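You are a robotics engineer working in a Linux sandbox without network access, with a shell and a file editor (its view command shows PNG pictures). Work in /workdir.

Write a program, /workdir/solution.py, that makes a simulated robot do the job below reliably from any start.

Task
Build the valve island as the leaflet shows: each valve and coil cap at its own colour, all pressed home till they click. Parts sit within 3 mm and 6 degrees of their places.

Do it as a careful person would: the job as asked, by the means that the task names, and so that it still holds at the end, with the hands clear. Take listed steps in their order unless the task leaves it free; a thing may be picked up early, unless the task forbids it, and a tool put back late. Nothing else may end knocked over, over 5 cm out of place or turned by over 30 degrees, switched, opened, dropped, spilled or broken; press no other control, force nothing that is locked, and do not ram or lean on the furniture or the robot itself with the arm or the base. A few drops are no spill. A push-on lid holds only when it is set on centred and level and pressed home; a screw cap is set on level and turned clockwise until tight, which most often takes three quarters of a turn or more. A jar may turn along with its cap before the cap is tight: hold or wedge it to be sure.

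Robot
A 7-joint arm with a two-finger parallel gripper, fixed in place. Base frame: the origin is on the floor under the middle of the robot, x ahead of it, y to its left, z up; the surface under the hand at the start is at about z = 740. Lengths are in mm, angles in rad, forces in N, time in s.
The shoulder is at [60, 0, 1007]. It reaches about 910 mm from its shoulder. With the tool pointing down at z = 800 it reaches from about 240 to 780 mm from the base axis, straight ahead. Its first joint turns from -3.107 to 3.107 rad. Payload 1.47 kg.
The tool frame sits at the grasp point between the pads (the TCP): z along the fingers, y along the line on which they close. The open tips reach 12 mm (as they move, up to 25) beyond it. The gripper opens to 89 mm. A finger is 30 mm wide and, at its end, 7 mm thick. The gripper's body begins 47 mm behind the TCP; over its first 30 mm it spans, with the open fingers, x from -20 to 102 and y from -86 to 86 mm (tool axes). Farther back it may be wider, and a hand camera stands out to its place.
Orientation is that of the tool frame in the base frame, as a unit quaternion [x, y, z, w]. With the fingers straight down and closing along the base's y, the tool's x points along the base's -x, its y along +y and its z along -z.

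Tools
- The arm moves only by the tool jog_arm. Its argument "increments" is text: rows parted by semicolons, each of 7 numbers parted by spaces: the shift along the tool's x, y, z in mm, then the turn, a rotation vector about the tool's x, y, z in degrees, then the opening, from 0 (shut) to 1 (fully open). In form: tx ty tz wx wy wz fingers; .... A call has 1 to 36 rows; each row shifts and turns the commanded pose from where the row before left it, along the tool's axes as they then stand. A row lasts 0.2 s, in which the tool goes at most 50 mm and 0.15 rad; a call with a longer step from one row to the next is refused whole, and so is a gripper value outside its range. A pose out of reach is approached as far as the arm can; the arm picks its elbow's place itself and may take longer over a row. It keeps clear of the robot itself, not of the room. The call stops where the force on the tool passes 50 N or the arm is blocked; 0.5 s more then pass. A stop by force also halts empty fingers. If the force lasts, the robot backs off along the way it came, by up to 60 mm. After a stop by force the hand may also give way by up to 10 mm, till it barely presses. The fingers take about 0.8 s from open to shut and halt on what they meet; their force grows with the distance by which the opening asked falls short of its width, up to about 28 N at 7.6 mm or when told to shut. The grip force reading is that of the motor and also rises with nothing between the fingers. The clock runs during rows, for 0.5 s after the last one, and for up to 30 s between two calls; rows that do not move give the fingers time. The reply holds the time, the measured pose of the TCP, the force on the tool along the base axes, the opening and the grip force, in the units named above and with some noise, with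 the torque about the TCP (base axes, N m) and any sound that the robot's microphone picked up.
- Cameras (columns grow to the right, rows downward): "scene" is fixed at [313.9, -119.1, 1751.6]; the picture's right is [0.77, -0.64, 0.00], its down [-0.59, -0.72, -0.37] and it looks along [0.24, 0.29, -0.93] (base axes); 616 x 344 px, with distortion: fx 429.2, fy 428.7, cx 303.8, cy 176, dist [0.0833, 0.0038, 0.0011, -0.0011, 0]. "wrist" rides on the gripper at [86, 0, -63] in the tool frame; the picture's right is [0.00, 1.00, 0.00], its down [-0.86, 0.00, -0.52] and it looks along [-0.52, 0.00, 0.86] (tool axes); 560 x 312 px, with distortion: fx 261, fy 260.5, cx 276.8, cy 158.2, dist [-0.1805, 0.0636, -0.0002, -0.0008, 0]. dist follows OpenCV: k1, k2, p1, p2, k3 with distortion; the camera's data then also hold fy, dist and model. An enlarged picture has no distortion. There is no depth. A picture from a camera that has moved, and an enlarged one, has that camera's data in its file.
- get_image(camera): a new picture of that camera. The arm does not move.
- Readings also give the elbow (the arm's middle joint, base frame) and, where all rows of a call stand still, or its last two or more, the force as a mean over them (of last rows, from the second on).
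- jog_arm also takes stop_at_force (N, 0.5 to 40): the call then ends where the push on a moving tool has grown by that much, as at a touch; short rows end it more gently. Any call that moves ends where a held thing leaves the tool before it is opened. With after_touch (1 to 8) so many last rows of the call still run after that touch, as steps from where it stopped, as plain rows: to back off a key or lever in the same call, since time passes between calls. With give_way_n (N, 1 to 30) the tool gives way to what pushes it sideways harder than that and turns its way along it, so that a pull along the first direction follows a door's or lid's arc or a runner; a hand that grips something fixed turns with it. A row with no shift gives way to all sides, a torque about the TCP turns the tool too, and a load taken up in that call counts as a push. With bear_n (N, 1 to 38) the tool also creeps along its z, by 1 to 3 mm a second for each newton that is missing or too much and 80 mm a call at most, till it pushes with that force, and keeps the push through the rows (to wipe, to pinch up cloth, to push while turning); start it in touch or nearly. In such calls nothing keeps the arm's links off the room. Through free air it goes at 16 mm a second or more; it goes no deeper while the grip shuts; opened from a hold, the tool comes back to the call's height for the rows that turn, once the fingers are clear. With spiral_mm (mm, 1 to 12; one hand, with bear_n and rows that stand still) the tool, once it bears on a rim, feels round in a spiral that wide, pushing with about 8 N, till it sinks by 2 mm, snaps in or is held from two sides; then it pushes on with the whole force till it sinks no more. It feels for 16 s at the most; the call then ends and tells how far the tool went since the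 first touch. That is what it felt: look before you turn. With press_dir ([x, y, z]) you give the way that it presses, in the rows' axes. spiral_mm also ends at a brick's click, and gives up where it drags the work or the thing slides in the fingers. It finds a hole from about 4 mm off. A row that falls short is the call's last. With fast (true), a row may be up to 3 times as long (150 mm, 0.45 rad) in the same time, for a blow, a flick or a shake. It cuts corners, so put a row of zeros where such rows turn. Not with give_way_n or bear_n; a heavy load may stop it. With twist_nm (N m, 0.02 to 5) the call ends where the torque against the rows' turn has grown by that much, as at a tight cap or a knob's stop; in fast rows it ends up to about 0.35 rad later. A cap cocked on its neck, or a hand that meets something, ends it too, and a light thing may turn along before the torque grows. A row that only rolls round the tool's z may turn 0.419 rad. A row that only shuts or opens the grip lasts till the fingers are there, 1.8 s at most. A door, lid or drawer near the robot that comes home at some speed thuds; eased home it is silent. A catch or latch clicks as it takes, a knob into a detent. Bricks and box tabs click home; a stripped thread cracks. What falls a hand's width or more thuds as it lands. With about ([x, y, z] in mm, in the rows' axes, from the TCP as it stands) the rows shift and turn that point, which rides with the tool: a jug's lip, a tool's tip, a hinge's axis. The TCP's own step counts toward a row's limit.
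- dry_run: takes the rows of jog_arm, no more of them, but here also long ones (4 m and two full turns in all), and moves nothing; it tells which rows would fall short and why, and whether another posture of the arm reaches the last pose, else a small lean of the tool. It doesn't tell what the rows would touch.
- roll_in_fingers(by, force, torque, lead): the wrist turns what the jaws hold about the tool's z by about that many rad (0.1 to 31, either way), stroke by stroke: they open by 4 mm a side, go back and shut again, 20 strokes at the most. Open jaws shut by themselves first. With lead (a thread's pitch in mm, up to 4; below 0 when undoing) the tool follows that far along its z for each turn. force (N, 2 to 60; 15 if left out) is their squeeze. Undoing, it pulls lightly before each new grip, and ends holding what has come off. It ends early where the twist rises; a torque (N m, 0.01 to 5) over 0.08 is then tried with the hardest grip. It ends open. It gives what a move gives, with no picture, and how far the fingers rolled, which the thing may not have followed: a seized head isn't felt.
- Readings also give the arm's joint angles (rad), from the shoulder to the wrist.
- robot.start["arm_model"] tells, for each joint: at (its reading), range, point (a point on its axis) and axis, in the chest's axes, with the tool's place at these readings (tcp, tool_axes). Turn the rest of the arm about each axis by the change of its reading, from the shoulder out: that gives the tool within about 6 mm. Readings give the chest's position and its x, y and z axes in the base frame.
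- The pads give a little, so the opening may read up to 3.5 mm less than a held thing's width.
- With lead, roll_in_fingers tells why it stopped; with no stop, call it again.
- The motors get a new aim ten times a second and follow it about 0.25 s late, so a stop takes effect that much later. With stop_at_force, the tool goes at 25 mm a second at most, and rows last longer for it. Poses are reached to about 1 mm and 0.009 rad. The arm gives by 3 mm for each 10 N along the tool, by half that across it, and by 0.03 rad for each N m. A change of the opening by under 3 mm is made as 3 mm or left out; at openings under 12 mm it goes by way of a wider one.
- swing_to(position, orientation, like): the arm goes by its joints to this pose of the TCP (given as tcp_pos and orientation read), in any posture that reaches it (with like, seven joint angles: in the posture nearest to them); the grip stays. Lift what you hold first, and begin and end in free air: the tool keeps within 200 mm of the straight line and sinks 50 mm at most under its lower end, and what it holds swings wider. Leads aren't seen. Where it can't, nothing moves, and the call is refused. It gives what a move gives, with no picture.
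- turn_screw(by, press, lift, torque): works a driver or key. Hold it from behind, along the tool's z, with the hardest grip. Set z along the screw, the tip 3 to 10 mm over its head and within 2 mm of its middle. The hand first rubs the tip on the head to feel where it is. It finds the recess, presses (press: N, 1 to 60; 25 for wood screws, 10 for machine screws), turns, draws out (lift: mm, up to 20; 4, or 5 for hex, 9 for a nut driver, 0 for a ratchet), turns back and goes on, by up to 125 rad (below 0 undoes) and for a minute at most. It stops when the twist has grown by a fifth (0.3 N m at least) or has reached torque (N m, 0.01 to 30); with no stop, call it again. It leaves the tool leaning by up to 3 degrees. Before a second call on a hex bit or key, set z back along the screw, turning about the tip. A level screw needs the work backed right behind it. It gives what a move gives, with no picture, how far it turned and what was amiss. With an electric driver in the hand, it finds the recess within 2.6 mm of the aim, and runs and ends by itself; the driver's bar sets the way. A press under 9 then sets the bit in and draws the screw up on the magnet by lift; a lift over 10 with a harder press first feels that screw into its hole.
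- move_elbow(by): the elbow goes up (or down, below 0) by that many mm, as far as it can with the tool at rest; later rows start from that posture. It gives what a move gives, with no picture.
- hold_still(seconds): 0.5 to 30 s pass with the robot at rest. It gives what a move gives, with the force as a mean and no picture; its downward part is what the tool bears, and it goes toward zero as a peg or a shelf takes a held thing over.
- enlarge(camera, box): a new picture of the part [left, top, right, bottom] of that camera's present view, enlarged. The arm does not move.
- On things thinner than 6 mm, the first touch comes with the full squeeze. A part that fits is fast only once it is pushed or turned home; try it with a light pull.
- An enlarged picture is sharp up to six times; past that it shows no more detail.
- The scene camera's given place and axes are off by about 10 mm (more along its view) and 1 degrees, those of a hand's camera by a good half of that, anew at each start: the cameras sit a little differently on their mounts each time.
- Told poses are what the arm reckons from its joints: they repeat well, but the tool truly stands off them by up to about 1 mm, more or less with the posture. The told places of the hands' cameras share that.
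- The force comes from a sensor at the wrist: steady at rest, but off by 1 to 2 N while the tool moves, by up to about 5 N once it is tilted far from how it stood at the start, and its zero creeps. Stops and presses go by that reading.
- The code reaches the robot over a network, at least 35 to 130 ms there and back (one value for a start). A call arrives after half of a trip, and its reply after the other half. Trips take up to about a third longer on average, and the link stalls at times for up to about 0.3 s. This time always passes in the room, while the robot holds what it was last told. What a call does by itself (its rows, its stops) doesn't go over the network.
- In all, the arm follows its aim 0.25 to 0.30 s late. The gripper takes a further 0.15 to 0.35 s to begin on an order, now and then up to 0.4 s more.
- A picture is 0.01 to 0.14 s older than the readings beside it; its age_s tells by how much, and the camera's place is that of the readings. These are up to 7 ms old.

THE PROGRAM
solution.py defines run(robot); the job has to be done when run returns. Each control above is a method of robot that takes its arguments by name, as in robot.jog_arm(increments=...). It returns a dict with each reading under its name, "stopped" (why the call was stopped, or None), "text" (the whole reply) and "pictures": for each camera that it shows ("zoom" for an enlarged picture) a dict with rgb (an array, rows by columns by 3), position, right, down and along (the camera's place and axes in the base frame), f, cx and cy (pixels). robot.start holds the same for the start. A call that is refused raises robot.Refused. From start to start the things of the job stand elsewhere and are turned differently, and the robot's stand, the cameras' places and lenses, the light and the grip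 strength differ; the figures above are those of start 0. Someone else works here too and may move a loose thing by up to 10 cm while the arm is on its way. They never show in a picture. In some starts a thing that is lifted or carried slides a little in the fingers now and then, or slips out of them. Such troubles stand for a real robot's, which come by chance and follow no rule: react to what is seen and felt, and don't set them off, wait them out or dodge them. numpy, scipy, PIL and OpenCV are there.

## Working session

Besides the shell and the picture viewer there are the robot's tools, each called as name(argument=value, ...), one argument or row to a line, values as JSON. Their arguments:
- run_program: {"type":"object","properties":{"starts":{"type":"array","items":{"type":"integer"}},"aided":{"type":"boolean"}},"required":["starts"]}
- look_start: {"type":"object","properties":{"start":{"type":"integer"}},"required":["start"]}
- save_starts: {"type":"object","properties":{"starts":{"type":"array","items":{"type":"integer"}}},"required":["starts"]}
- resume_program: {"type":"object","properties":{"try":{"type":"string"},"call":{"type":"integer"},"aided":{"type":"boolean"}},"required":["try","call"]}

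Start 0 reads:
clock: 0.0
tcp_pos: [441.8, -300.9, 1013.6]
orientation: [0.0, 1.0, 0.0, 0.001]
contact_force: [0.0, 0.0, 0.0]
torque: [0.0, 0.0, 0.0]
finger_gap: 88.8
finger_force: 0.0
joint angles: [-0.606, 0.028, -0.063, 1.874, 0.002, 1.237, 2.471]
elbow: [108.0, -36.9, 1297.8]
chest position: [0.0, 0.1, 1006.9]
chest axes: [[1.0, 0.0004, 0.0], [-0.0004, 1.0, 0.0], [0.0, 0.0, 1.0]]
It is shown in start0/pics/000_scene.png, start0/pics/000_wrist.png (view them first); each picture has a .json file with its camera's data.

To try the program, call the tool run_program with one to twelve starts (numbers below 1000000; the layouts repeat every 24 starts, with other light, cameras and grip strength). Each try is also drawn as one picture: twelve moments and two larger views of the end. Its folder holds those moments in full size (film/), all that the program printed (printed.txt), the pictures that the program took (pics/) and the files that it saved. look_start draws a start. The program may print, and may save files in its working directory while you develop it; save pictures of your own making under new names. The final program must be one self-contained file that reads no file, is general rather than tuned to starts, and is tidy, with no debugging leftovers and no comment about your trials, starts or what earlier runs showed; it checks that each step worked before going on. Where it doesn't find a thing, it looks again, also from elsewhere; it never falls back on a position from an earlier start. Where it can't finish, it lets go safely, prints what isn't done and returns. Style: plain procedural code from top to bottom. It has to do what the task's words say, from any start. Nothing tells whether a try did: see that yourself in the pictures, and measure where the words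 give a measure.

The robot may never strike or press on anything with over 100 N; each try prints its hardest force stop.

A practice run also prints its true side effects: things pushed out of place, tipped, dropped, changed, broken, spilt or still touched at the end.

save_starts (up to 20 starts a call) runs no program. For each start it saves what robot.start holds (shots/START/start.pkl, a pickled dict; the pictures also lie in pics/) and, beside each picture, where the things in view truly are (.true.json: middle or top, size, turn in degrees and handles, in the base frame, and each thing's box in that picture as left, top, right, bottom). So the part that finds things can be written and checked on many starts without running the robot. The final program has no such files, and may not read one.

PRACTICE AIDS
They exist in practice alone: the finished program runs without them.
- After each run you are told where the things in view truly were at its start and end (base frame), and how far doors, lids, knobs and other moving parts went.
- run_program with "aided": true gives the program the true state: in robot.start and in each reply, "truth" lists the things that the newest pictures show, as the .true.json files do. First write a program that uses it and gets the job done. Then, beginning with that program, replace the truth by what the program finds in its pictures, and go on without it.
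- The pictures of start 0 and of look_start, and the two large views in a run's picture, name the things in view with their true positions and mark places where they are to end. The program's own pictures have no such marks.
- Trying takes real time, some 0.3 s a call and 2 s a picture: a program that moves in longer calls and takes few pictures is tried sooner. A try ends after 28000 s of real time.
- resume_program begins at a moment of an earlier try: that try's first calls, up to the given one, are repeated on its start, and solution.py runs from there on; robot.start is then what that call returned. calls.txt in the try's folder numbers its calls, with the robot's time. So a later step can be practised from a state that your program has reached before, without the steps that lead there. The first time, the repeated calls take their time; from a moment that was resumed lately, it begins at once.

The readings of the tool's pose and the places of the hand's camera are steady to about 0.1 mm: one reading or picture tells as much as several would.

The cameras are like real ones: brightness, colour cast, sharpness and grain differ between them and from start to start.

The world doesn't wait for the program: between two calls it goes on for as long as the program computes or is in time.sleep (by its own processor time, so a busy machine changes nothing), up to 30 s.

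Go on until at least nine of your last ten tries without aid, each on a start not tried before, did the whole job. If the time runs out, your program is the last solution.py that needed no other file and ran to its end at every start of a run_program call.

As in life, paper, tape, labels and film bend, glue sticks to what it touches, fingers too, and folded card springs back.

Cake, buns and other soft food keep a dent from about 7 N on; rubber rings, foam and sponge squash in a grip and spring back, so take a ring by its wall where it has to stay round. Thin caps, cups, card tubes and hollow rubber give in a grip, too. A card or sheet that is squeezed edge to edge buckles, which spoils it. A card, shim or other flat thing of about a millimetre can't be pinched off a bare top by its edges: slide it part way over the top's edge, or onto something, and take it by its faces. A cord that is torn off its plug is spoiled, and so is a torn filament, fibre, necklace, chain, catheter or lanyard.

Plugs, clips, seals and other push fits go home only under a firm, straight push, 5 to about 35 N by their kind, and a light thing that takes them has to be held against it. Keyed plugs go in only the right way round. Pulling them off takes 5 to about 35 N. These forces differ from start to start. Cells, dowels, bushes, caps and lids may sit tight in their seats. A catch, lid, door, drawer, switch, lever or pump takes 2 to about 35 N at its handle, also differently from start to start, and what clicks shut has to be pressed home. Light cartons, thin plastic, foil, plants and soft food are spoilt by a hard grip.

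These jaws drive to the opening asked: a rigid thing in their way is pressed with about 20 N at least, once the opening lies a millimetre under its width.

```bash
cd /workdir; ls -laR . | head -50; cat start0/pics/*.json; nproc; free -g; python3 -c "import cv2, scipy, numpy; print(cv2.__version__, scipy.__version__, numpy.__version__)"
```

```text
.:
total 16
drwxr-xr-x  4 agent agent 4096 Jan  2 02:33 .
drwxr-xr-x 22 root  root  4096 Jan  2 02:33 ..
drwxr-xr-x  2 agent agent 4096 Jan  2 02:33 pics
drwxr-xr-x  3 agent agent 4096 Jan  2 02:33 start0

./pics:
total 8
drwxr-xr-x 2 agent agent 4096 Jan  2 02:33 .
drwxr-xr-x 4 agent agent 4096 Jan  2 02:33 ..

./start0:
total 12
drwxr-xr-x 3 agent agent 4096 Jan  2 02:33 .
drwxr-xr-x 4 agent agent 4096 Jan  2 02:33 ..
drwxr-xr-x 2 agent agent 4096 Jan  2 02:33 pics

./start0/pics:
total 620
drwxr-xr-x 2 agent agent   4096 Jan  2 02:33 .
drwxr-xr-x 3 agent agent   4096 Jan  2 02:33 ..
-rw-r--r-- 1 agent agent    274 Jan  1  1970 000_scene.json
-rw-r--r-- 1 agent agent 330713 Jan  1  1970 000_scene.png
-rw-r--r-- 1 agent agent    275 Jan  1  1970 000_wrist.json
-rw-r--r-- 1 agent agent 283271 Jan  1  1970 000_wrist.png
{"position": [313.9, -119.1, 1751.6], "right": [0.7709, -0.6369, 0.0], "down": [-0.5911, -0.7155, -0.3723], "along": [0.2371, 0.287, -0.9281], "f": 429.2, "cx": 303.8, "cy": 176.0, "fy": 428.7, "dist": [0.0833, 0.0038, 0.0011, -0.0011, 0], "model": "radial", "age_s": 0.099}{"position": [355.3, -301.0, 1077.8], "right": [0.0002, 1.0, -0.0012], "down": [0.8545, 0.0004, 0.5194], "along": [0.5194, -0.0012, -0.8545], "f": 261.0, "cx": 276.8, "cy": 158.2, "fy": 260.5, "dist": [-0.1805, 0.0636, -0.0002, -0.0008, 0], "model": "radial", "age_s": 0.048}2
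               total        used        free      shared  buff/cache   available
Mem:               3           0           3           0           0           3
Swap:              0           0           0
4.12.0 1.16.1 2.3.5
```

View /workdir/start0/pics/000_scene.png

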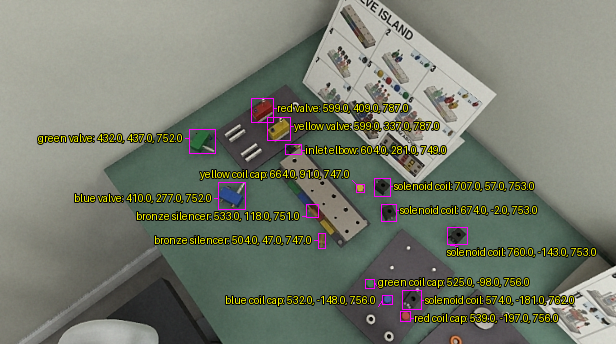

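View /workdir/start0/pics/000_wrist.png

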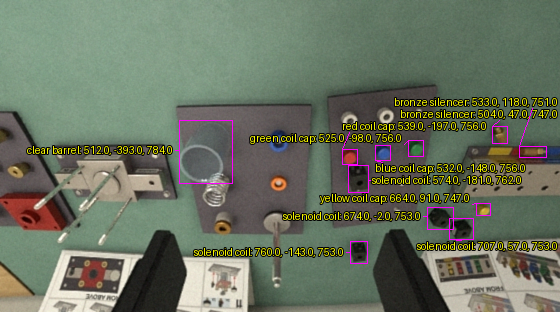

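save_starts(
  starts=[0,1,2,3,4,5,6,7,8,9,10,11],
)

```text
shots/0: start.pkl, pics/000_scene.true.json, pics/000_wrist.true.json
shots/1: start.pkl, pics/000_scene.true.json, pics/000_wrist.true.json
shots/2: start.pkl, pics/000_scene.true.json, pics/000_wrist.true.json
shots/3: start.pkl, pics/000_scene.true.json, pics/000_wrist.true.json
shots/4: start.pkl, pics/000_scene.true.json, pics/000_wrist.true.json
shots/5: start.pkl, pics/000_scene.true.json, pics/000_wrist.true.json
shots/6: start.pkl, pics/000_scene.true.json, pics/000_wrist.true.json
shots/7: start.pkl, pics/000_scene.true.json, pics/000_wrist.true.json
shots/8: start.pkl, pics/000_scene.true.json, pics/000_wrist.true.json
shots/9: start.pkl, pics/000_scene.true.json, pics/000_wrist.true.json
shots/10: start.pkl, pics/000_scene.true.json, pics/000_wrist.true.json
shots/11: start.pkl, pics/000_scene.true.json, pics/000_wrist.true.json
```

look_start(
  start=1,
)

```text
clock: 0.0
tcp_pos: [457.5, -74.6, 1000.3]
orientation: [0.0, 1.0, 0.0, 0.001]
contact_force: [0.0, 0.0, 0.0]
torque: [0.0, 0.0, 0.0]
finger_gap: 88.8
finger_force: 0.0
joint angles: [-1.705, -0.876, 1.122, 2.136, 0.768, 1.508, 2.304]
elbow: [134.8, 202.0, 1212.2]
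chest position: [0.1, 0.1, 1006.9]
chest axes: [[1.0, -0.0002, 0.0], [0.0002, 1.0, 0.0], [0.0, 0.0, 1.0]]
pictures: runs/002_start1/pics/000_scene.png, runs/002_start1/pics/000_wrist.png
```

```bash
cd /workdir; ls -R shots/0; cat shots/0/pics/000_scene.true.json; echo; cat shots/0/pics/000_wrist.true.json; python3 -c "
import pickle
d=pickle.load(open('shots/0/start.pkl','rb'))
for k,v in d.items():
    if k=='pictures':
        for c,p in v.items(): print(c,{a:(b if a!='rgb' else b.shape) for a,b in p.items()})
    else: print(k,v)
"
```

```text
shots/0:
pics
start.pkl

shots/0/pics:
000_scene.json
000_scene.png
000_scene.true.json
000_wrist.json
000_wrist.png
000_wrist.true.json
{"time_s": 0.0, "things": [{"name": "solenoid coil", "centre": [674.0, -2.0, 753.0], "size": [24.0, 28.0, 26.0], "yaw": 163.0, "tilt": 0, "foot_top_z": [740.0, 766.0], "box": [381, 204, 396, 221]}, {"name": "solenoid coil", "centre": [574.0, -181.0, 762.0], "size": [24.0, 28.0, 26.0], "yaw": 101.0, "tilt": 0, "foot_top_z": [749.0, 775.0], "box": [402, 290, 421, 309]}, {"name": "solenoid coil", "centre": [707.0, 57.0, 753.0], "size": [24.0, 28.0, 26.0], "yaw": 10.0, "tilt": 0, "foot_top_z": [740.0, 766.0], "box": [374, 178, 390, 196]}, {"name": "solenoid coil", "centre": [760.0, -143.0, 753.0], "size": [24.0, 28.0, 26.0], "yaw": 95.0, "tilt": 0, "foot_top_z": [740.0, 766.0], "box": [447, 227, 467, 244]}, {"name": "green valve", "centre": [432.0, 437.0, 752.0], "size": [24.0, 54.0, 72.0], "yaw": -67.0, "tilt": 90, "foot_top_z": [740.0, 764.0], "box": [189, 129, 215, 153]}, {"name": "green coil cap", "centre": [525.0, -98.0, 756.0], "size": [19.0, 19.0, 14.0], "yaw": -82.0, "tilt": 0, "foot_top_z": [749.0, 763.0], "box": [365, 279, 374, 288]}, {"name": "blue valve", "centre": [410.0, 277.0, 752.0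], "size": [24.0, 54.0, 72.0], "yaw": 23.0, "tilt": 90, "foot_top_z": [740.0, 764.0], "box": [218, 182, 245, 209]}, {"name": "blue coil cap", "centre": [532.0, -148.0, 756.0], "size": [19.0, 19.0, 14.0], "yaw": -82.0, "tilt": 0, "foot_top_z": [749.0, 763.0], "box": [382, 295, 392, 304]}, {"name": "red valve", "centre": [599.0, 409.0, 787.0], "size": [24.0, 54.0, 72.0], "yaw": -90.0, "tilt": 0, "foot_top_z": [751.0, 823.0], "box": [251, 98, 273, 122]}, {"name": "red coil cap", "centre": [539.0, -197.0, 756.0], "size": [19.0, 19.0, 14.0], "yaw": -82.0, "tilt": 0, "foot_top_z": [749.0, 763.0], "box": [400, 311, 410, 321]}, {"name": "yellow valve", "centre": [599.0, 337.0, 787.0], "size": [24.0, 54.0, 72.0], "yaw": -90.0, "tilt": 0, "foot_top_z": [751.0, 823.0], "box": [267, 117, 290, 140]}, {"name": "yellow coil cap", "centre": [664.0, 91.0, 747.0], "size": [19.0, 19.0, 14.0], "yaw": 32.0, "tilt": 0, "foot_top_z": [740.0, 754.0], "box": [356, 184, 364, 192]}, {"name": "bronze silencer", "centre": [504.0, 47.0, 747.0], "size": [17.0, 15.0, 36.0], "yaw": 136.0, "tilt": 94, "foot_top_z": [739.0, 756.0], "box": [318, 233, 325, 248]}, {"name": "bronze silencer", "centre": [533.0, 118.0, 751.0], "size": [17.0, 15.0, 36.0], "yaw": 1.0, "tilt": 94, "foot_top_z": [743.0, 760.0], "box": [306, 204, 318, 217]}, {"name": "inlet elbow", "centre": [604.0, 281.0, 749.0], "size": [19.0, 27.0, 37.0], "yaw": -46.0, "tilt": 94, "foot_top_z": [737.0, 761.0], "box": [285, 144, 301, 154]}, {"name": "clear barrel", "centre": [512.0, -393.0, 784.0], "size": [54.0, 54.0, 70.0], "yaw": -90.0, "tilt": 0, "foot_top_z": [749.0, 819.0]}]}
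{"time_s": 0.0, "things": [{"name": "solenoid coil", "centre": [674.0, -2.0, 753.0], "size": [24.0, 28.0, 26.0], "yaw": 163.0, "tilt": 0, "foot_top_z": [740.0, 766.0], "box": [427, 207, 453, 229]}, {"name": "solenoid coil", "centre": [574.0, -181.0, 762.0], "size": [24.0, 28.0, 26.0], "yaw": 101.0, "tilt": 0, "foot_top_z": [749.0, 775.0], "box": [348, 165, 368, 192]}, {"name": "solenoid coil", "centre": [707.0, 57.0, 753.0], "size": [24.0, 28.0, 26.0], "yaw": 10.0, "tilt": 0, "foot_top_z": [740.0, 766.0], "box": [449, 218, 473, 239]}, {"name": "solenoid coil", "centre": [760.0, -143.0, 753.0], "size": [24.0, 28.0, 26.0], "yaw": 95.0, "tilt": 0, "foot_top_z": [740.0, 766.0], "box": [350, 241, 367, 263]}, {"name": "green valve", "centre": [432.0, 437.0, 752.0], "size": [24.0, 54.0, 72.0], "yaw": -67.0, "tilt": 90, "foot_top_z": [740.0, 764.0]}, {"name": "green coil cap", "centre": [525.0, -98.0, 756.0], "size": [19.0, 19.0, 14.0], "yaw": -82.0, "tilt": 0, "foot_top_z": [749.0, 763.0], "box": [408, 140, 423, 156]}, {"name": "blue valve", "centre": [410.0, 277.0, 752.0], "size": [24.0, 54.0, 72.0], "yaw": 23.0, "tilt": 90, "foot_top_z": [740.0, 764.0]}, {"name": "blue coil cap", "centre": [532.0, -148.0, 756.0], "size": [19.0, 19.0, 14.0], "yaw": -82.0, "tilt": 0, "foot_top_z": [749.0, 763.0], "box": [375, 145, 390, 160]}, {"name": "red valve", "centre": [599.0, 409.0, 787.0], "size": [24.0, 54.0, 72.0], "yaw": -90.0, "tilt": 0, "foot_top_z": [751.0, 823.0]}, {"name": "red coil cap", "centre": [539.0, -197.0, 756.0], "size": [19.0, 19.0, 14.0], "yaw": -82.0, "tilt": 0, "foot_top_z": [749.0, 763.0], "box": [342, 149, 357, 164]}, {"name": "yellow valve", "centre": [599.0, 337.0, 787.0], "size": [24.0, 54.0, 72.0], "yaw": -90.0, "tilt": 0, "foot_top_z": [751.0, 823.0]}, {"name":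 "yellow coil cap", "centre": [664.0, 91.0, 747.0], "size": [19.0, 19.0, 14.0], "yaw": 32.0, "tilt": 0, "foot_top_z": [740.0, 754.0], "box": [476, 203, 490, 215]}, {"name": "bronze silencer", "centre": [504.0, 47.0, 747.0], "size": [17.0, 15.0, 36.0], "yaw": 136.0, "tilt": 94, "foot_top_z": [739.0, 756.0], "box": [492, 126, 507, 143]}, {"name": "bronze silencer", "centre": [533.0, 118.0, 751.0], "size": [17.0, 15.0, 36.0], "yaw": 1.0, "tilt": 94, "foot_top_z": [743.0, 760.0], "box": [519, 146, 546, 157]}, {"name": "inlet elbow", "centre": [604.0, 281.0, 749.0], "size": [19.0, 27.0, 37.0], "yaw": -46.0, "tilt": 94, "foot_top_z": [737.0, 761.0]}, {"name": "clear barrel", "centre": [512.0, -393.0, 784.0], "size": [54.0, 54.0, 70.0], "yaw": -90.0, "tilt": 0, "foot_top_z": [749.0, 819.0], "box": [179, 120, 232, 183]}]}stopped None
text clock: 0.0
tcp_pos: [441.8, -300.9, 1013.6]
orientation: [0.0, 1.0, 0.0, 0.001]
contact_force: [0.0, 0.0, 0.0]
torque: [0.0, 0.0, 0.0]
finger_gap: 88.8
finger_force: 0.0
joint angles: [-0.606, 0.028, -0.063, 1.874, 0.002, 1.237, 2.471]
elbow: [108.0, -36.9, 1297.8]
chest position: [0.0, 0.1, 1006.9]
chest axes: [[1.0, 0.0004, 0.0], [-0.0004, 1.0, 0.0], [0.0, 0.0, 1.0]]
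clock 0.0
tcp_pos [441.8, -300.9, 1013.6]
orientation [0.0, 1.0, 0.0, 0.001]
contact_force [0.0, 0.0, 0.0]
torque [0.0, 0.0, 0.0]
finger_gap 88.8
finger_force 0.0
joint angles [-0.606, 0.028, -0.063, 1.874, 0.002, 1.237, 2.471]
elbow [108.0, -36.9, 1297.8]
chest position [0.0, 0.1, 1006.9]
chest axes [[1.0, 0.0004, 0.0], [-0.0004, 1.0, 0.0], [0.0, 0.0, 1.0]]
scene {'position': array([ 313.9, -119.1, 1751.6]), 'right': array([ 0.7709, -0.6369,  0.    ]), 'down': array([-0.5911, -0.7155, -0.3723]), 'along': array([ 0.2371,  0.287 , -0.9281]), 'f': 429.2, 'cx': 303.8, 'cy': 176.0, 'fy': 428.7, 'dist': array([ 0.0833,  0.0038,  0.0011, -0.0011,  0.    ]), 'model': 'radial', 'age_s': 0.099, 'rgb': (344, 616, 3)}
wrist {'position': array([ 355.3, -301. , 1077.8]), 'right': array([ 2.0e-04,  1.0e+00, -1.2e-03]), 'down': array([8.545e-01, 4.000e-04, 5.194e-01]), 'along': array([ 0.5194, -0.0012, -0.8545]), 'f': 261.0, 'cx': 276.8, 'cy': 158.2, 'fy': 260.5, 'dist': array([-0.1805,  0.0636, -0.0002, -0.0008,  0.    ]), 'model': 'radial', 'age_s': 0.048, 'rgb': (312, 560, 3)}
arm_model {'at': [-0.6058, 0.02758, -0.06336, 1.87466, 0.00227, 1.23761, 2.47156], 'range': [[-3.05433, 3.05433], [-2.02458, 2.05949], [-3.05433, 3.05433], [-0.05236, 3.15905], [-3.05433, 3.05433], [-1.65806, 3.10669], [-3.05433, 3.05433]], 'point': [[60.0, 0.0, 0.0], [60.0, 0.0, 0.0], [66.6, -4.6, 292.9], [107.8, -37.2, 291.4], [381.6, -253.7, 253.3], [381.6, -253.7, 253.3], [441.3, -301.0, 156.4]], 'axis': [[0.0, 0.0, 1.0], [0.5694, 0.822, 0.0], [0.0227, -0.0157, 0.9996], [0.6203, 0.7844, -0.0017], [0.7414, -0.587, -0.3253], [0.6209, 0.7839, 0.0005], [0.0016, -0.0007, -1.0]], 'slides': [False, False, False, False, False, False, False], 'tcp': [441.6, -301.1, 6.6], 'tool_axes': [[-1.0, -0.0002, -0.0016], [-0.0002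, 1.0, -0.0007], [0.0016, -0.0007, -1.0]]}
```

```bash
cd /workdir; mkdir -p v; cat > mont.py <<'E'
import sys,cv2,numpy as np
def mont(files,cols,out,scale=1.0,w=None):
    ims=[cv2.imread(f) if isinstance(f,str) else f for f in files]
    H=max(i.shape[0] for i in ims);W=max(i.shape[1] for i in ims)
    rows=(len(ims)+cols-1)//cols
    M=np.zeros((rows*H,cols*W,3),np.uint8)
    for k,i in enumerate(ims):
        M[k//cols*H:k//cols*H+i.shape[0],k%cols*W:k%cols*W+i.shape[1]]=i
    if scale!=1: M=cv2.resize(M,None,fx=scale,fy=scale,interpolation=cv2.INTER_CUBIC if scale>1 else cv2.INTER_AREA)
    cv2.imwrite(out,M)
if __name__=='__main__':
    mont(sys.argv[4:],int(sys.argv[2]),sys.argv[1],float(sys.argv[3]))
E
python3 mont.py v/a.png 3 1 $(for i in 0 1 2 3 4 5 6 7 8 9 10 11; do echo shots/$i/pics/000_scene.png; done)
```

```text
(no output)
```

View /workdir/v/a.png

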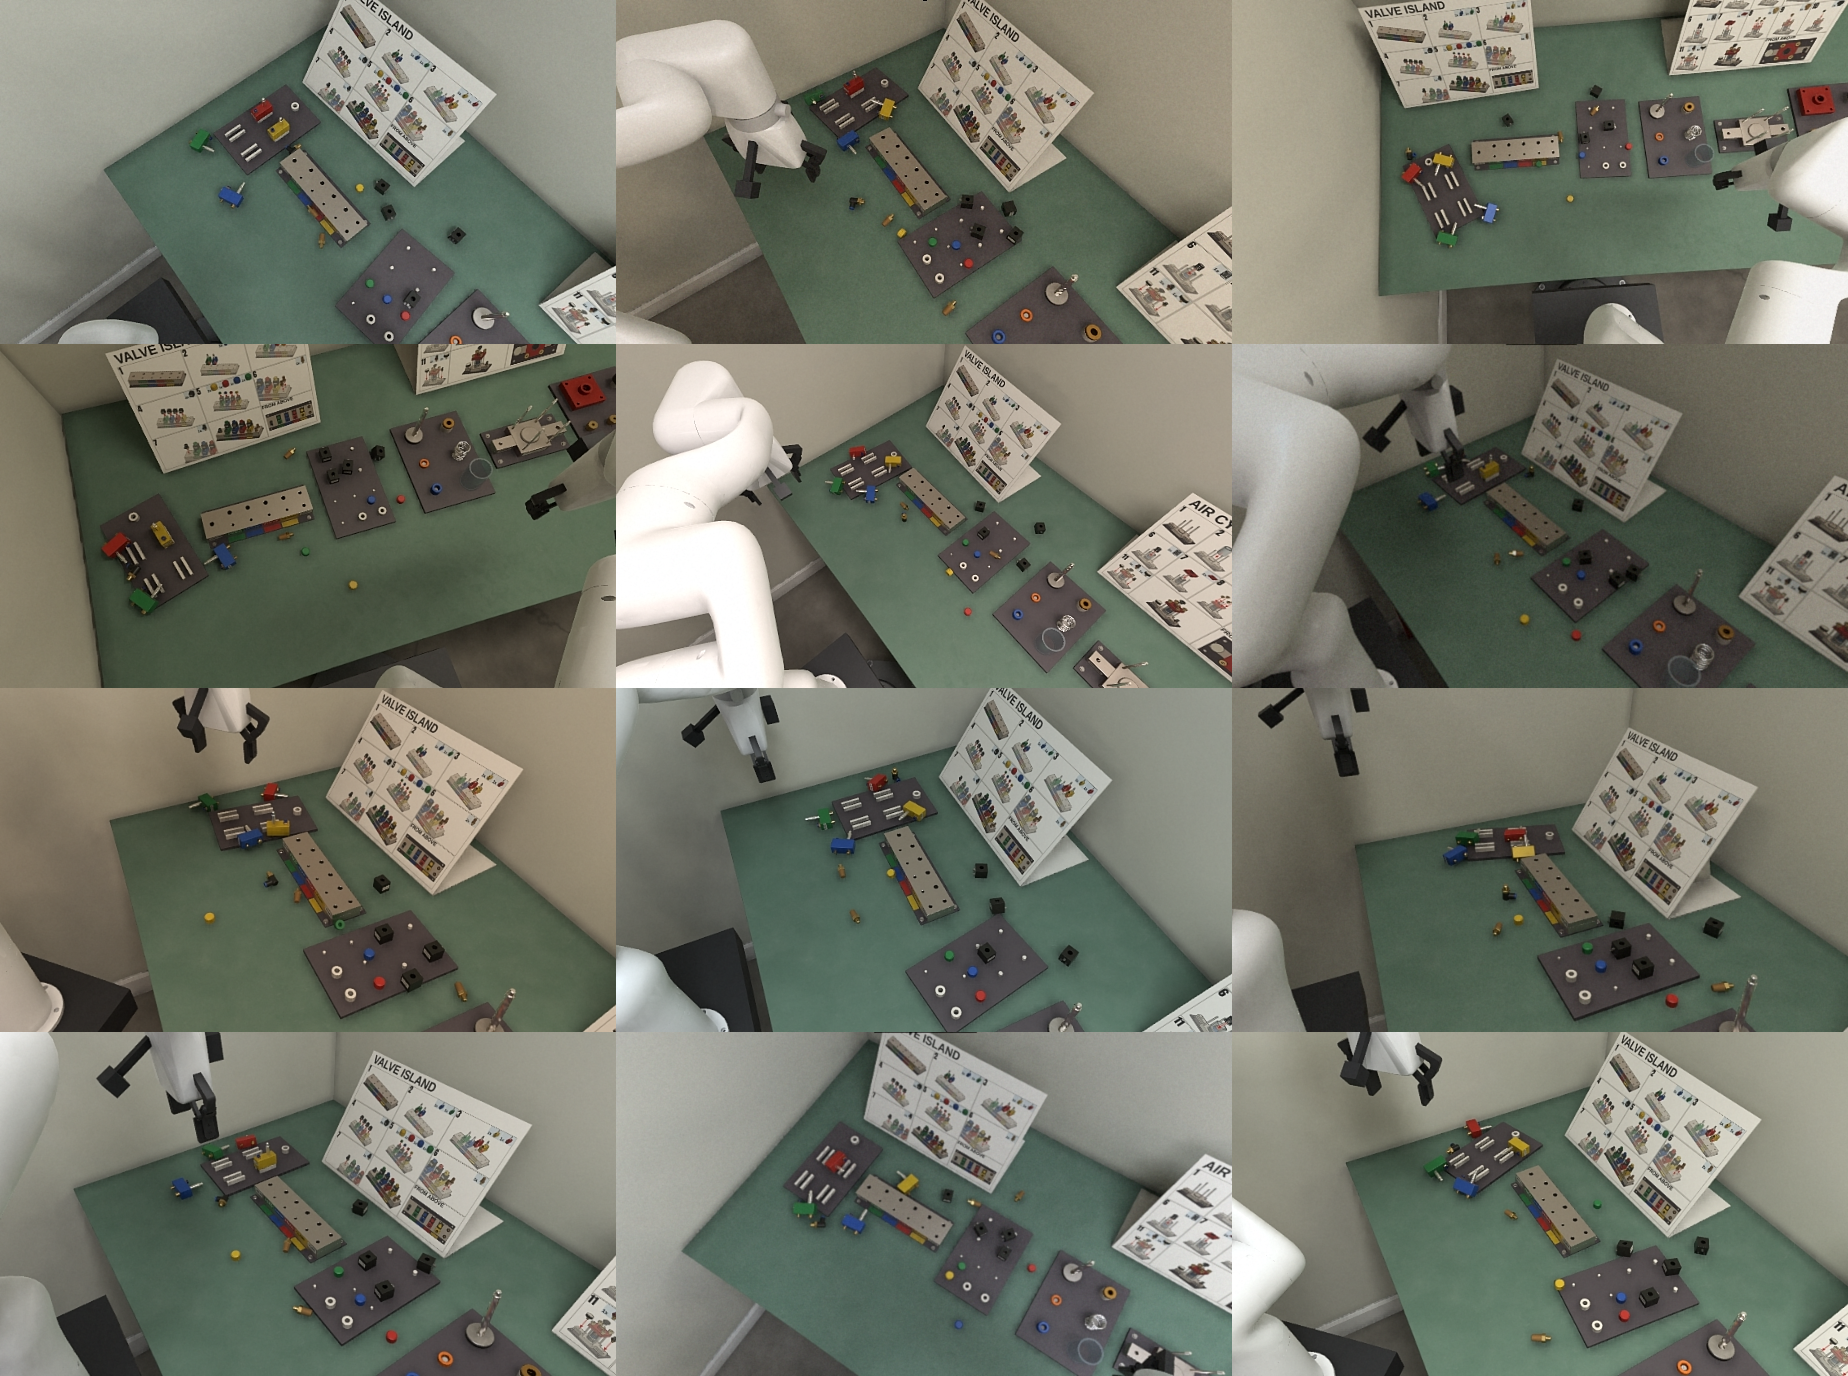

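save_starts(
  starts=[12,13,14,15,16,17,18,19,20,21,22,23,24,25,48],
)

```text
shots/12: start.pkl, pics/000_scene.true.json, pics/000_wrist.true.json
shots/13: start.pkl, pics/000_scene.true.json, pics/000_wrist.true.json
shots/14: start.pkl, pics/000_scene.true.json, pics/000_wrist.true.json
shots/15: start.pkl, pics/000_scene.true.json, pics/000_wrist.true.json
shots/16: start.pkl, pics/000_scene.true.json, pics/000_wrist.true.json
shots/17: start.pkl, pics/000_scene.true.json, pics/000_wrist.true.json
shots/18: start.pkl, pics/000_scene.true.json, pics/000_wrist.true.json
shots/19: start.pkl, pics/000_scene.true.json, pics/000_wrist.true.json
shots/20: start.pkl, pics/000_scene.true.json, pics/000_wrist.true.json
shots/21: start.pkl, pics/000_scene.true.json, pics/000_wrist.true.json
shots/22: start.pkl, pics/000_scene.true.json, pics/000_wrist.true.json
shots/23: start.pkl, pics/000_scene.true.json, pics/000_wrist.true.json
shots/24: start.pkl, pics/000_scene.true.json, pics/000_wrist.true.json
shots/25: start.pkl, pics/000_scene.true.json, pics/000_wrist.true.json
shots/48: start.pkl, pics/000_scene.true.json, pics/000_wrist.true.json
```

```bash
cd /workdir; cat > solution.py <<'E'
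import numpy as np
from scipy.spatial.transform import Rotation as Rot
def run(robot):
    print(robot.start.get('truth'))
    r=robot.enlarge(camera='scene',box=[295,0,505,190])
    print(r['text']); print({k:(v if k!='rgb' else v.shape) for k,v in r['pictures']['zoom'].items()})
    r=robot.enlarge(camera='scene',box=[260,130,380,250])
    r=robot.enlarge(camera='scene',box=[180,80,320,220])
    # look at leaflet
    def pose(p,R):
        return robot.swing_to(position=list(map(float,p)),orientation=list(map(float,Rot.from_matrix(R).as_quat())))
    D=np.array([[-1,0,0],[0,1,0],[0,0,-1.]])
    R=Rot.from_euler('y',-25,degrees=True).as_matrix()@D
    r=pose([600,200,1000],R); print(r['text'])
    r=robot.get_image(camera='wrist')
    for box in ([100,0,280,156],[280,0,460,156],[100,156,280,312],[280,156,460,312]):
        r=robot.enlarge(camera='wrist',box=box)
        print({k:(v if k!='rgb' else v.shape) for k,v in r['pictures']['zoom'].items()})
E
```

```text
(no output)
```

run_program(
  starts=[0],
  aided=true,
)

```text
start 0: the program ran to its end; ended at 7 s after 9 calls; force stops 0; side effects: none; picture: runs/004_start0/film.png
truly, at the start (base frame, mm): solenoid coil middle [674.0, -2.0, 753.0], turned 163.0 degrees; solenoid coil middle [574.0, -181.0, 762.0], turned 101.0 degrees; solenoid coil middle [707.0, 57.0, 753.0], turned 10.0 degrees; solenoid coil middle [760.0, -143.0, 753.0], turned 95.0 degrees; green valve middle [432.0, 437.0, 752.0], turned -67.0 degrees; green coil cap middle [525.0, -98.0, 756.0], turned -82.0 degrees; blue valve middle [410.0, 277.0, 752.0], turned 23.0 degrees; blue coil cap middle [532.0, -148.0, 756.0], turned -82.0 degrees; red valve middle [599.0, 409.0, 787.0], turned -90.0 degrees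; red coil cap middle [539.0, -197.0, 756.0], turned -82.0 degrees; yellow valve middle [599.0, 337.0, 787.0], turned -90.0 degrees; yellow coil cap middle [664.0, 91.0, 747.0], turned 32.0 degrees; bronze silencer middle [504.0, 47.0, 747.0], turned 136.0 degrees; bronze silencer middle [533.0, 118.0, 751.0], turned 1.0 degrees; inlet elbow middle [604.0, 281.0, 749.0], turned -46.0 degrees; clear barrel middle [512.0, -393.0, 784.0], turned -90.0 degrees
truly, at the end (base frame, mm): solenoid coil middle [674.0, -2.0, 753.0], turned 163.0 degrees; solenoid coil middle [574.0, -181.0, 762.0], turned 101.0 degrees; solenoid coil middle [707.0, 57.0, 753.0], turned 10.0 degrees; solenoid coil middle [760.0, -143.0, 753.0], turned 95.0 degrees; green valve middle [432.0, 437.0, 752.0], turned -67.0 degrees; green coil cap middle [525.0, -98.0, 756.0], turned -82.0 degrees; blue coil cap middle [532.0, -148.0, 756.0], turned -82.0 degrees; red valve middle [599.0, 409.0, 787.0], turned -90.0 degrees; red coil cap middle [539.0, -197.0, 756.0], turned -82.0 degrees; yellow valve middle [599.0, 337.0, 787.0], turned -90.0 degrees; yellow coil cap middle [664.0, 91.0, 747.0], turned 32.0 degrees; bronze silencer middle [504.0, 47.0, 747.0], turned 136.0 degrees; bronze silencer middle [533.0, 118.0, 751.0], turned 1.0 degrees; inlet elbow middle [604.0, 281.0, 749.0], turned -46.0 degrees; valve island leaflet middle [857.0, 223.0, 873.0], turned -87.0 degrees; valve board middle [587.0, 373.0, 750.0], turned -90.0 degrees
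599.0, 337.0, 787.0], 'size': [24.0, 54.0, 72.0], 'yaw': -90.0, 'tilt': 0, 'foot_top_z': [751.0, 823.0]}, {'name': 'yellow coil cap', 'centre': [664.0, 91.0, 747.0], 'size': [19.0, 19.0, 14.0], 'yaw': 32.0, 'tilt': 0, 'foot_top_z': [740.0, 754.0]}, {'name': 'bronze silencer', 'centre': [504.0, 47.0, 747.0], 'size': [17.0, 15.0, 36.0], 'yaw': 136.0, 'tilt': 94, 'foot_top_z': [739.0, 756.0]}, {'name': 'bronze silencer', 'centre': [533.0, 118.0, 751.0], 'size': [17.0, 15.0, 36.0], 'yaw': 1.0, 'tilt': 94, 'foot_top_z': [743.0, 760.0]}, {'name': 'inlet elbow', 'centre': [604.0, 281.0, 749.0], 'size': [19.0, 27.0, 37.0], 'yaw': -46.0, 'tilt': 94, 'foot_top_z': [737.0, 761.0]}, {'name': 'clear barrel', 'centre': [512.0, -393.0, 784.0], 'size': [54.0, 54.0, 70.0], 'yaw': -90.0, 'tilt': 0, 'foot_top_z': [749.0, 819.0]}]
1.84 times; it has an f, cx and cy of its own
{'position': array([ 313.9, -119.1, 1751.6]), 'right': array([ 0.7709, -0.6369,  0.    ]), 'down': array([-0.5911, -0.7155, -0.3723]), 'along': array([ 0.2371,  0.287 , -0.9281]), 'f': 790.8, 'cx': 133.6, 'cy': 320.6, 'age_s': 0.083, 'rgb': (346, 616, 3)}
clock: 6.6
tcp_pos: [600.4, 200.4, 1000.0]
orientation: [0.0, 0.976, 0.0, 0.219]
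contact_force: [-0.1, 0.1, 0.7]
torque: [-0.02, 0.04, -0.02]
finger_gap: 88.8
finger_force: 0.0
joint angles: [-0.269, 0.091, 0.686, 2.005, -0.361, 0.684, -2.501]
elbow: [133.0, 14.2, 1294.9]
chest position: [0.0, 0.1, 1006.9]
chest axes: [[1.0, 0.0, 0.0], [0.0, 1.0, 0.0], [0.0, 0.0, 1.0]]
{'position': array([ 494.8,  200.3, 1021.3]), 'right': array([0.0019, 1.    , 0.    ]), 'down': array([ 0.5527, -0.0011,  0.8334]), 'along': array([ 0.8334, -0.0016, -0.5527]), 'f': 458.6, 'cx': 452.7, 'cy': 315.7, 'age_s': 0.048, 'rgb': (312, 560, 3)}
{'position': array([ 494.8,  200.3, 1021.3]), 'right': array([0.002, 1.   , 0.   ]), 'down': array([ 0.5528, -0.0011,  0.8334]), 'along': array([ 0.8334, -0.0017, -0.5528]), 'f': 455.9, 'cx': 94.4, 'cy': 315.6, 'age_s': 0.042, 'rgb': (312, 560, 3)}
{'position': array([ 494.8,  200.3, 1021.3]), 'right': array([0.0022, 1.    , 0.    ]), 'down': array([ 0.5528, -0.0012,  0.8334]), 'along': array([ 0.8334, -0.0018, -0.5529]), 'f': 459.8, 'cx': 453.1, 'cy': 4.0, 'age_s': 0.022, 'rgb': (312, 560, 3)}
{'position': array([ 494.8,  200.3, 1021.3]), 'right': array([0.0022, 1.    , 0.    ]), 'down': array([ 0.5529, -0.0013,  0.8333]), 'along': array([ 0.8333, -0.0019, -0.5529]), 'f': 456.8, 'cx': 94.1, 'cy': 4.0, 'age_s': 0.036, 'rgb': (312, 560, 3)}
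```

```bash
cd /workdir; ls runs/004_start0 runs/004_start0/*/; cat runs/004_start0/calls.txt; cat > tr.py <<'E'
import json,sys
for s in range(24):
    T={}
    for c in ('scene','wrist'):
        for t in json.load(open(f'shots/{s}/pics/000_{c}.true.json'))['things']:
            T[(t['name'],tuple(t['centre']))]=t
    print('--',s)
    for k in sorted(T):
        t=T[k]
        if t['name'].split()[-1] in ('barrel',): continue
        print(' ',t['name'][:14],[int(x) for x in t['centre']],'y',int(t['yaw']),'t',t['tilt'],[int(x) for x in t['foot_top_z']],end=';')
    print()
E
python3 tr.py | head -30
```

```text
runs/004_start0:
calls.txt
film
film.png
pics
printed.txt
solution.py

runs/004_start0/film/:
00_0s.png
01_0s.png
02_0s.png
03_7s.png
04_7s.png
05_7s.png
06_7s.png
07_7s.png
08_7s.png
09_7s.png
10_7s.png
11_7s.png

runs/004_start0/pics/:
000_scene.json
000_scene.png
000_wrist.json
000_wrist.png
001_zoom.json
001_zoom.png
002_zoom.json
002_zoom.png
003_zoom.json
003_zoom.png
006_wrist.json
006_wrist.png
007_zoom.json
007_zoom.png
008_zoom.json
008_zoom.png
009_zoom.json
009_zoom.png
010_zoom.json
010_zoom.png
1 0.1 s enlarge
2 0.1 s enlarge
3 0.2 s enlarge
4 6.6 s swing_to
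5 6.6 s get_image
6 6.7 s enlarge
7 6.8 s enlarge
8 6.8 s enlarge
9 6.9 s enlarge
-- 0
  blue coil cap [532, -148, 756] y -82 t 0 [749, 763];  blue valve [410, 277, 752] y 23 t 90 [740, 764];  bronze silence [504, 47, 747] y 136 t 94 [739, 756];  bronze silence [533, 118, 751] y 1 t 94 [743, 760];  green coil cap [525, -98, 756] y -82 t 0 [749, 763];  green valve [432, 437, 752] y -67 t 90 [740, 764];  inlet elbow [604, 281, 749] y -46 t 94 [737, 761];  red coil cap [539, -197, 756] y -82 t 0 [749, 763];  red valve [599, 409, 787] y -90 t 0 [751, 823];  solenoid coil [574, -181, 762] y 101 t 0 [749, 775];  solenoid coil [674, -2, 753] y 163 t 0 [740, 766];  solenoid coil [707, 57, 753] y 10 t 0 [740, 766];  solenoid coil [760, -143, 753] y 95 t 0 [740, 766];  yellow coil ca [664, 91, 747] y 32 t 0 [740, 754];  yellow valve [599, 337, 787] y -90 t 0 [751, 823];
-- 1
  blue coil cap [465, -396, 756] y -96 t 0 [749, 763];  blue valve [699, -81, 752] y -94 t 90 [740, 764];  bronze silence [331, -402, 747] y -125 t 94 [739, 756];  bronze silence [502, -229, 747] y -120 t 94 [739, 756];  coil board [482, -403, 750] y -137 t 0 [740, 761];  green coil cap [463, -343, 756] y -140 t 0 [749, 763];  green valve [827, 58, 763] y 42 t 64 [736, 789];  inlet elbow [531, -144, 749] y 141 t 94 [737, 761];  red coil cap [428, -429, 756] y 156 t 0 [749, 763];  red valve [884, -41, 787] y -127 t 0 [751, 823];  solenoid coil [505, -441, 762] y -12 t 0 [749, 775];  solenoid coil [511, -524, 762] y -123 t 0 [749, 775];  solenoid coil [577, -407, 762] y 4 t 0 [749, 775];  solenoid coil [582, -508, 752] y 114 t 90 [740, 764];  yellow coil ca [474, -268, 749] y -31 t 85 [736, 762];  yellow valve [828, -137, 762] y -127 t 76 [738, 786];
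-- 2
  blue coil cap [549, 36, 756] y -118 t 0 [749, 763];  blue valve [400, 334, 761] y -110 t 69 [737, 785];  bronze silence [613, 95, 747] y 95 t 94 [739, 756];  bronze silence [687, -17, 756] y -127 t 94 [744, 769];  green coil cap [532, 168, 751] y 103 t 0 [744, 758];  green valve [346, 440, 760] y -157 t 81 [739, 782];  inlet elbow [595, 550, 751] y 101 t 91 [736, 766];  red coil cap [564, -105, 756] y -137 t 0 [749, 763];  red valve [521, 532, 762] y 48 t 88 [749, 775];  solenoid coil [599, 24, 762] y -85 t 0 [749, 775];  solenoid coil [632, -52, 762] y -178 t 0 [749, 775];  solenoid coil [677, 253, 753] y 120 t 0 [740, 766];  solenoid coil [749, -28, 752] y -36 t 90 [740, 764];  yellow coil ca [421, 85, 747] y 176 t 0 [740, 754];  yellow valve [549, 454, 761] y 150 t 90 [749, 773];
-- 3
  blue coil cap [532, -90, 756] y -72 t 0 [749, 763];  blue valve [494, 297, 752] y 27 t 90 [740, 764];  bronze silence [506, 133, 747] y 178 t 94 [739, 756];  bronze silence [716, 62, 747] y -151 t 94 [739, 756];  green coil cap [456, 101, 747] y 31 t 0 [740, 754];  green valve [457, 465, 764] y 107 t 83 [746, 781];  inlet elbow [522, 492, 758] y 3 t 94 [746, 770];  red coil cap [516, -163, 747] y 4 t 0 [740, 754];  red valve [581, 505, 763] y 106 t 89 [747, 779];  solenoid coil [617, -19, 762] y -90 t 0 [749, 775];  solenoid coil [630, -62, 762] y -112 t 0 [749, 775];  solenoid coil [647, -150, 757] y 72 t 23 [740, 773];  solenoid coil [679, -19, 762] y -90 t 0 [749, 775];  yellow coil ca [348, 20, 747] y -128 t 0 [740, 754];  yellow valve [584, 407, 787] y -73 t 0 [751, 823];
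-- 4
  blue coil cap [95, -555, 756] y 180 t 0 [749, 763];  blue valve [484, -426, 758] y 174 t 85 [739, 777];  bronze silence [58, -594, 756] y 104 t 94 [748, 765];  bronze silence [372, -497, 747] y 92 t 94 [739, 756];  green coil cap [145, -555, 756] y 180 t 0 [749, 763];  green valve [583, -362, 756] y 84 t 99 [735, 778];  inlet elbow [339, -468, 758] y -122 t 180 [740, 777];  red coil cap [-9, -417, 747] y -3 t 0 [740, 754];  red valve [644, -500, 763] y -6 t 74 [738, 789];  solenoid coil [-14, -637, 753] y -96 t 0 [740, 766];  solenoid coil [36, -768, 753] y 49 t 0 [740, 766];  solenoid coil [131, -617, 762] y 180 t 0 [749, 775];  solenoid coil [210, -683, 753] y 123 t 0 [740, 766];  yellow coil ca [108, -454, 749] y 0 t 85 [736, 762];  yellow valve [526, -568, 761] y 132 t 90 [749, 773];
-- 5
  blue coil cap [555, -55, 756] y -90 t 0 [749, 763];  blue valve [423, 404, 752] y 1 t 90 [740, 764];  bronze silence [437, 115, 747] y 147 t 94 [739, 756];  bronze silence [484, 100, 747] y 52 t 94 [739, 756];  coil board [587, -55, 750] y -90 t 0 [740, 761];  green coil cap [555, -5, 756] y -90 t 0 [749, 763];  green valve [502, 516, 757] y 91 t 87 [740, 775];  inlet elbow [706, 319, 758] y 80 t 180 [740, 777];  red coil cap [445, -154, 747] y 155 t 0 [740, 754];  red valve [585, 513, 756] y 34 t 90 [740, 773];  solenoid coil [595, -26, 762] y -123 t 0 [749, 775];  solenoid coil [603, -120, 762] y -2 t 0 [749, 775];  solenoid coil [649, -130, 762] y -166 t 0 [749, 775];  solenoid coil [717, 123, 753] y -147 t 0 [740, 766];  yellow coil ca [386, -57, 747] y 21 t 0 [740, 754];  yellow valve [607, 387, 787] y -88 t 0 [751, 823];
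-- 6
  blue coil cap [371, -506, 756] y 165 t 0 [749, 763];  blue valve [600, -149, 761] y -136 t 90 [749, 773];  bronze silence [358, -674, 747] y 115 t 94 [739, 756];  bronze silence [471, -325, 747] y -74 t 94 [739, 756];  green coil cap [424, -431, 750] y -16 t 138 [736, 764];  green valve [682, 17, 752] y 147 t 90 [740, 764];  inlet elbow [493, -251, 749] y 0 t 94 [737, 761];  red coil cap [318, -537, 756] y -135 t 0 [749, 763];  red valve [801, -135, 752] y 100 t 90 [740, 764];  solenoid coil [340, -589, 762] y -132 t 0 [749, 775];  solenoid coil [416, -615, 762] y -135 t 0 [749, 775];  solenoid coil [423, -521, 762] y -135 t 0 [749, 775];  solenoid coil [563, -485, 753] y -39 t 0 [740, 766];  valve board [681, -149, 750] y -140 t 0 [740, 761];  yellow coil ca [350, -182, 747] y 109 t 0 [740, 754];  yellow valve [639, -211, 785] y 22 t 0 [749, 821];
-- 7
  blue coil cap [576, -90, 756] y -124 t 0 [749, 763];  blue valve [450, 343, 753] y -118 t 88 [740, 766];  bronze silence [406, 130, 747] y -174 t 94 [739, 756];  bronze silence [418, 264, 747] y -7 t 94 [739, 756];  green coil cap [550, -41, 756] y -80 t 0 [749, 763];  green valve [418, 442, 752] y 170 t 90 [740, 764];  inlet elbow [659, 518, 758] y -175 t 180 [740, 777];  red coil cap [567, -139, 756] y -80 t 0 [749, 763];  red valve [593, 518, 756] y 90 t 102 [733, 780];  solenoid coil [619, -68, 762] y 10 t 0 [749, 775];  solenoid coil [699, 24, 757] y -106 t 26 [740, 774];  solenoid coil [716, 126, 753] y 64 t 0 [740, 766];  solenoid coil [771, -135, 753] y 111 t 0 [740, 766];  valve board [587, 423, 750] y -90 t 0 [740, 761];  yellow coil ca [522, 207, 749] y -59 t 16 [739, 759];  yellow valve [637, 359, 761] y -109 t 90 [749, 773];
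-- 8
  blue coil cap [555, 45, 756] y -90 t 0 [749, 763];  blue valve [408, 524, 755] y 165 t 95 [737, 774];  bronze silence [421, 219, 747] y 147 t 94 [739, 756];  bronze silence [726, -65, 747] y -106 t 94 [739, 756];  green coil cap [555, 95, 756] y -90 t 0 [749, 763];  green valve [469, 583, 762] y 165 t 86 [745, 780];  inlet elbow [479, 314, 758] y -118 t 180 [740, 777];  red coil cap [629, -58, 747] y -152 t 0 [740, 754];  red valve [585, 549, 764] y 154 t 90 [749, 778];  solenoid coil [608, 65, 762] y 90 t 0 [749, 775];  solenoid coil [617, 9, 762] y -90 t 0 [749, 775];  solenoid coil [652, 149, 752] y -128 t 90 [740, 764];  solenoid coil [811, 57, 753] y 27 t 0 [740, 766];  yellow coil ca [470, 231, 747] y 146 t 0 [740, 754];  yellow valve [571, 465, 766] y -104 t 52 [735, 797];
-- 9
  blue coil cap [547, -81, 756] y 179 t 0 [749, 763];  blue valve [418, 425, 752] y -1 t 90 [740, 764];  bronze silence [448, -34, 747] y 38 t 94 [739, 756];  bronze silence [515, 122, 747] y -52 t 94 [735, 760];  green coil cap [555, -5, 756] y -90 t 0 [749, 763];  green valve [543, 521, 757] y 89 t 93 [738, 775];  inlet elbow [462, 330, 749] y 94 t 94 [737, 761];  red coil cap [547, -167, 747] y 172 t 0 [740, 754];  red valve [632, 522, 754] y 89 t 105 [731, 777];  solenoid coil [594, -94, 762] y -99 t 0 [749, 775];  solenoid coil [617, -19, 762] y -90 t 0 [749, 775];  solenoid coil [708, -90, 762] y -159 t 0 [749, 775];  solenoid coil [715, 121, 753] y 21 t 0 [740, 766];  yellow coil ca [410, 158, 747] y -160 t 0 [740, 754];  yellow valve [616, 383, 787] y -91 t 0 [751, 823];
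-- 10
  blue coil cap [66, -411, 747] y -10 t 0 [740, 754];  blue valve [424, -489, 752] y -84 t 90 [740, 764];  bronze silence [100, -781, 747] y -7 t 94 [739, 756];  bronze silence [191, -699, 747] y -75 t 94 [739, 756];  green coil cap [132, -533, 756] y 153 t 0 [749, 763];  green valve [556, -452, 760] y 88 t 79 [738, 781];  inlet elbow [502, -431, 749] y -98 t 94 [737, 761];  red coil cap [-17, -627, 747] y 121 t 0 [740, 754];  red valve [549, -590, 771] y -9 t 66 [745, 797];  solenoid coil [59, -617, 762] y 180 t 0 [749, 775];  solenoid coil [73, -665, 762] y -37 t 0 [749, 775];  solenoid coil [139, -639, 762] y -120 t 0 [749, 775];  solenoid coil [259, -676, 753] y -161 t 0 [740, 766];  yellow coil ca [145, -497, 756] y 180 t 0 [749, 763];  yellow valve [378, -646, 754] y -90 t 91 [739, 769];
-- 11
  blue coil cap [378, -503, 756] y 80 t 0 [749, 763];  blue valve [585, -96, 767] y 165 t 47 [734, 800];  bronze silence [257, -375, 747] y -168 t 94 [739, 756];  bronze silence [530, -225, 747] y 154 t 94 [739, 756];  green coil cap [620, -410, 747] y 67 t 0 [740, 754];  green valve [615, -4, 758] y 154 t 93 [738, 777];  inlet elbow [708, 2, 749] y 71 t 86 [736, 762];  red coil cap [341, -514, 756] y -141 t 0 [749, 763];  red valve [810, -34, 752] y -51 t 90 [740, 764];  solenoid coil [390, -554, 762] y -141 t 0 [749, 775];  solenoid coil [475, -590, 762] y -155 t 0 [749, 775];  solenoid coil [498, -492, 759] y -10 t 21 [740, 778];  solenoid coil [557, -648, 753] y 93 t 0 [740, 766];  valve board [719, -105, 750] y -115 t 0 [740, 761];  yellow coil ca [373, -380, 756] y 52 t 0 [749, 763];  yellow valve [741, -166, 761] y 152 t 90 [749, 773];
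-- 12
  blue coil cap [545, 53, 756] y 69 t 0 [749, 763];  blue valve [386, 595, 753] y 174 t 106 [731, 775];  bronze silence [472, 333, 747] y 83 t 94 [739, 756];  bronze silence [620, 269, 751] y 6 t 94 [743, 760];  green coil cap [493, 234, 747] y -164 t 0 [740, 754];  green valve [418, 678, 758] y 171 t 91 [740, 777];  inlet elbow [719, 431, 758] y -72 t 180 [740, 777];  red coil cap [517, -18, 747] y 169 t 0 [740, 754];  red valve [584, 664, 764] y 81 t 64 [736, 791];  solenoid coil [609, 89, 762] y 60 t 0 [749, 775];  solenoid coil [640, 155, 762] y 135 t 0 [749, 775];  solenoid coil [674, 236, 753] y -98 t 0 [740, 766];  solenoid coil [746, 60, 753] y -155 t 0 [740, 766];  yellow coil ca [447, 247, 747] y -50 t 0 [740, 754];  yellow valve [535, 516, 760] y -99 t 87 [740, 781];
-- 13
  blue coil cap [424, -502, 756] y -135 t 0 [749, 763];  blue valve [559, -102, 755] y -138 t 99 [734, 777];  bronze silence [461, -272, 747] y -175 t 94 [739, 756];  bronze silence [620, -483, 747] y 43 t 94 [739, 756];  green coil cap [445, -472, 756] y 173 t 0 [749, 763];  green valve [610, 13, 752] y 144 t 90 [740, 764];  inlet elbow [771, -232, 749] y -85 t 67 [727, 770];  red coil cap [282, -525, 747] y 82 t 0 [740, 754];  red valve [744, -84, 787] y 78 t 0 [751, 823];  solenoid coil [427, -669, 753] y -70 t 0 [740, 766];  solenoid coil [482, -543, 762] y 21 t 0 [749, 775];  solenoid coil [530, -484, 758] y 10 t 21 [740, 777];  solenoid coil [537, -564, 762] y -135 t 0 [749, 775];  stop tube [256, -610, 759] y -135 t 0 [749, 769];  yellow coil ca [507, -324, 747] y 90 t 0 [740, 754];  yellow valve [667, -190, 761] y -166 t 90 [749, 773];
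-- 14
  blue coil cap [392, -487, 756] y 133 t 0 [749, 763];  blue valve [627, -44, 787] y -139 t 0 [751, 823];  bronze silence [487, -238, 747] y -2 t 94 [739, 756];  bronze silence [555, -214, 747] y -50 t 94 [739, 756];  green coil cap [417, -428, 756] y -13 t 0 [749, 763];  green valve [681, 3, 787] y -139 t 0 [751, 823];  inlet elbow [590, -162, 749] y 169 t 94 [737, 761];  red coil cap [348, -491, 756] y -139 t 0 [749, 763];  red valve [762, -146, 788] y -36 t 0 [752, 824];  solenoid coil [354, -581, 753] y -58 t 0 [740, 766];  solenoid coil [453, -642, 757] y -68 t 27 [740, 774];  solenoid coil [532, -521, 762] y -135 t 0 [749, 775];  solenoid coil [539, -675, 753] y 156 t 0 [740, 766];  valve board [705, -80, 750] y -139 t 0 [740, 761];  yellow coil ca [387, -392, 756] y -135 t 0 [749, 763];  yellow valve [699, -176, 761] y -144 t 90 [749, 773];Exception ignored on flushing sys.stdout:
BrokenPipeError: [Errno 32] Broken pipe
```

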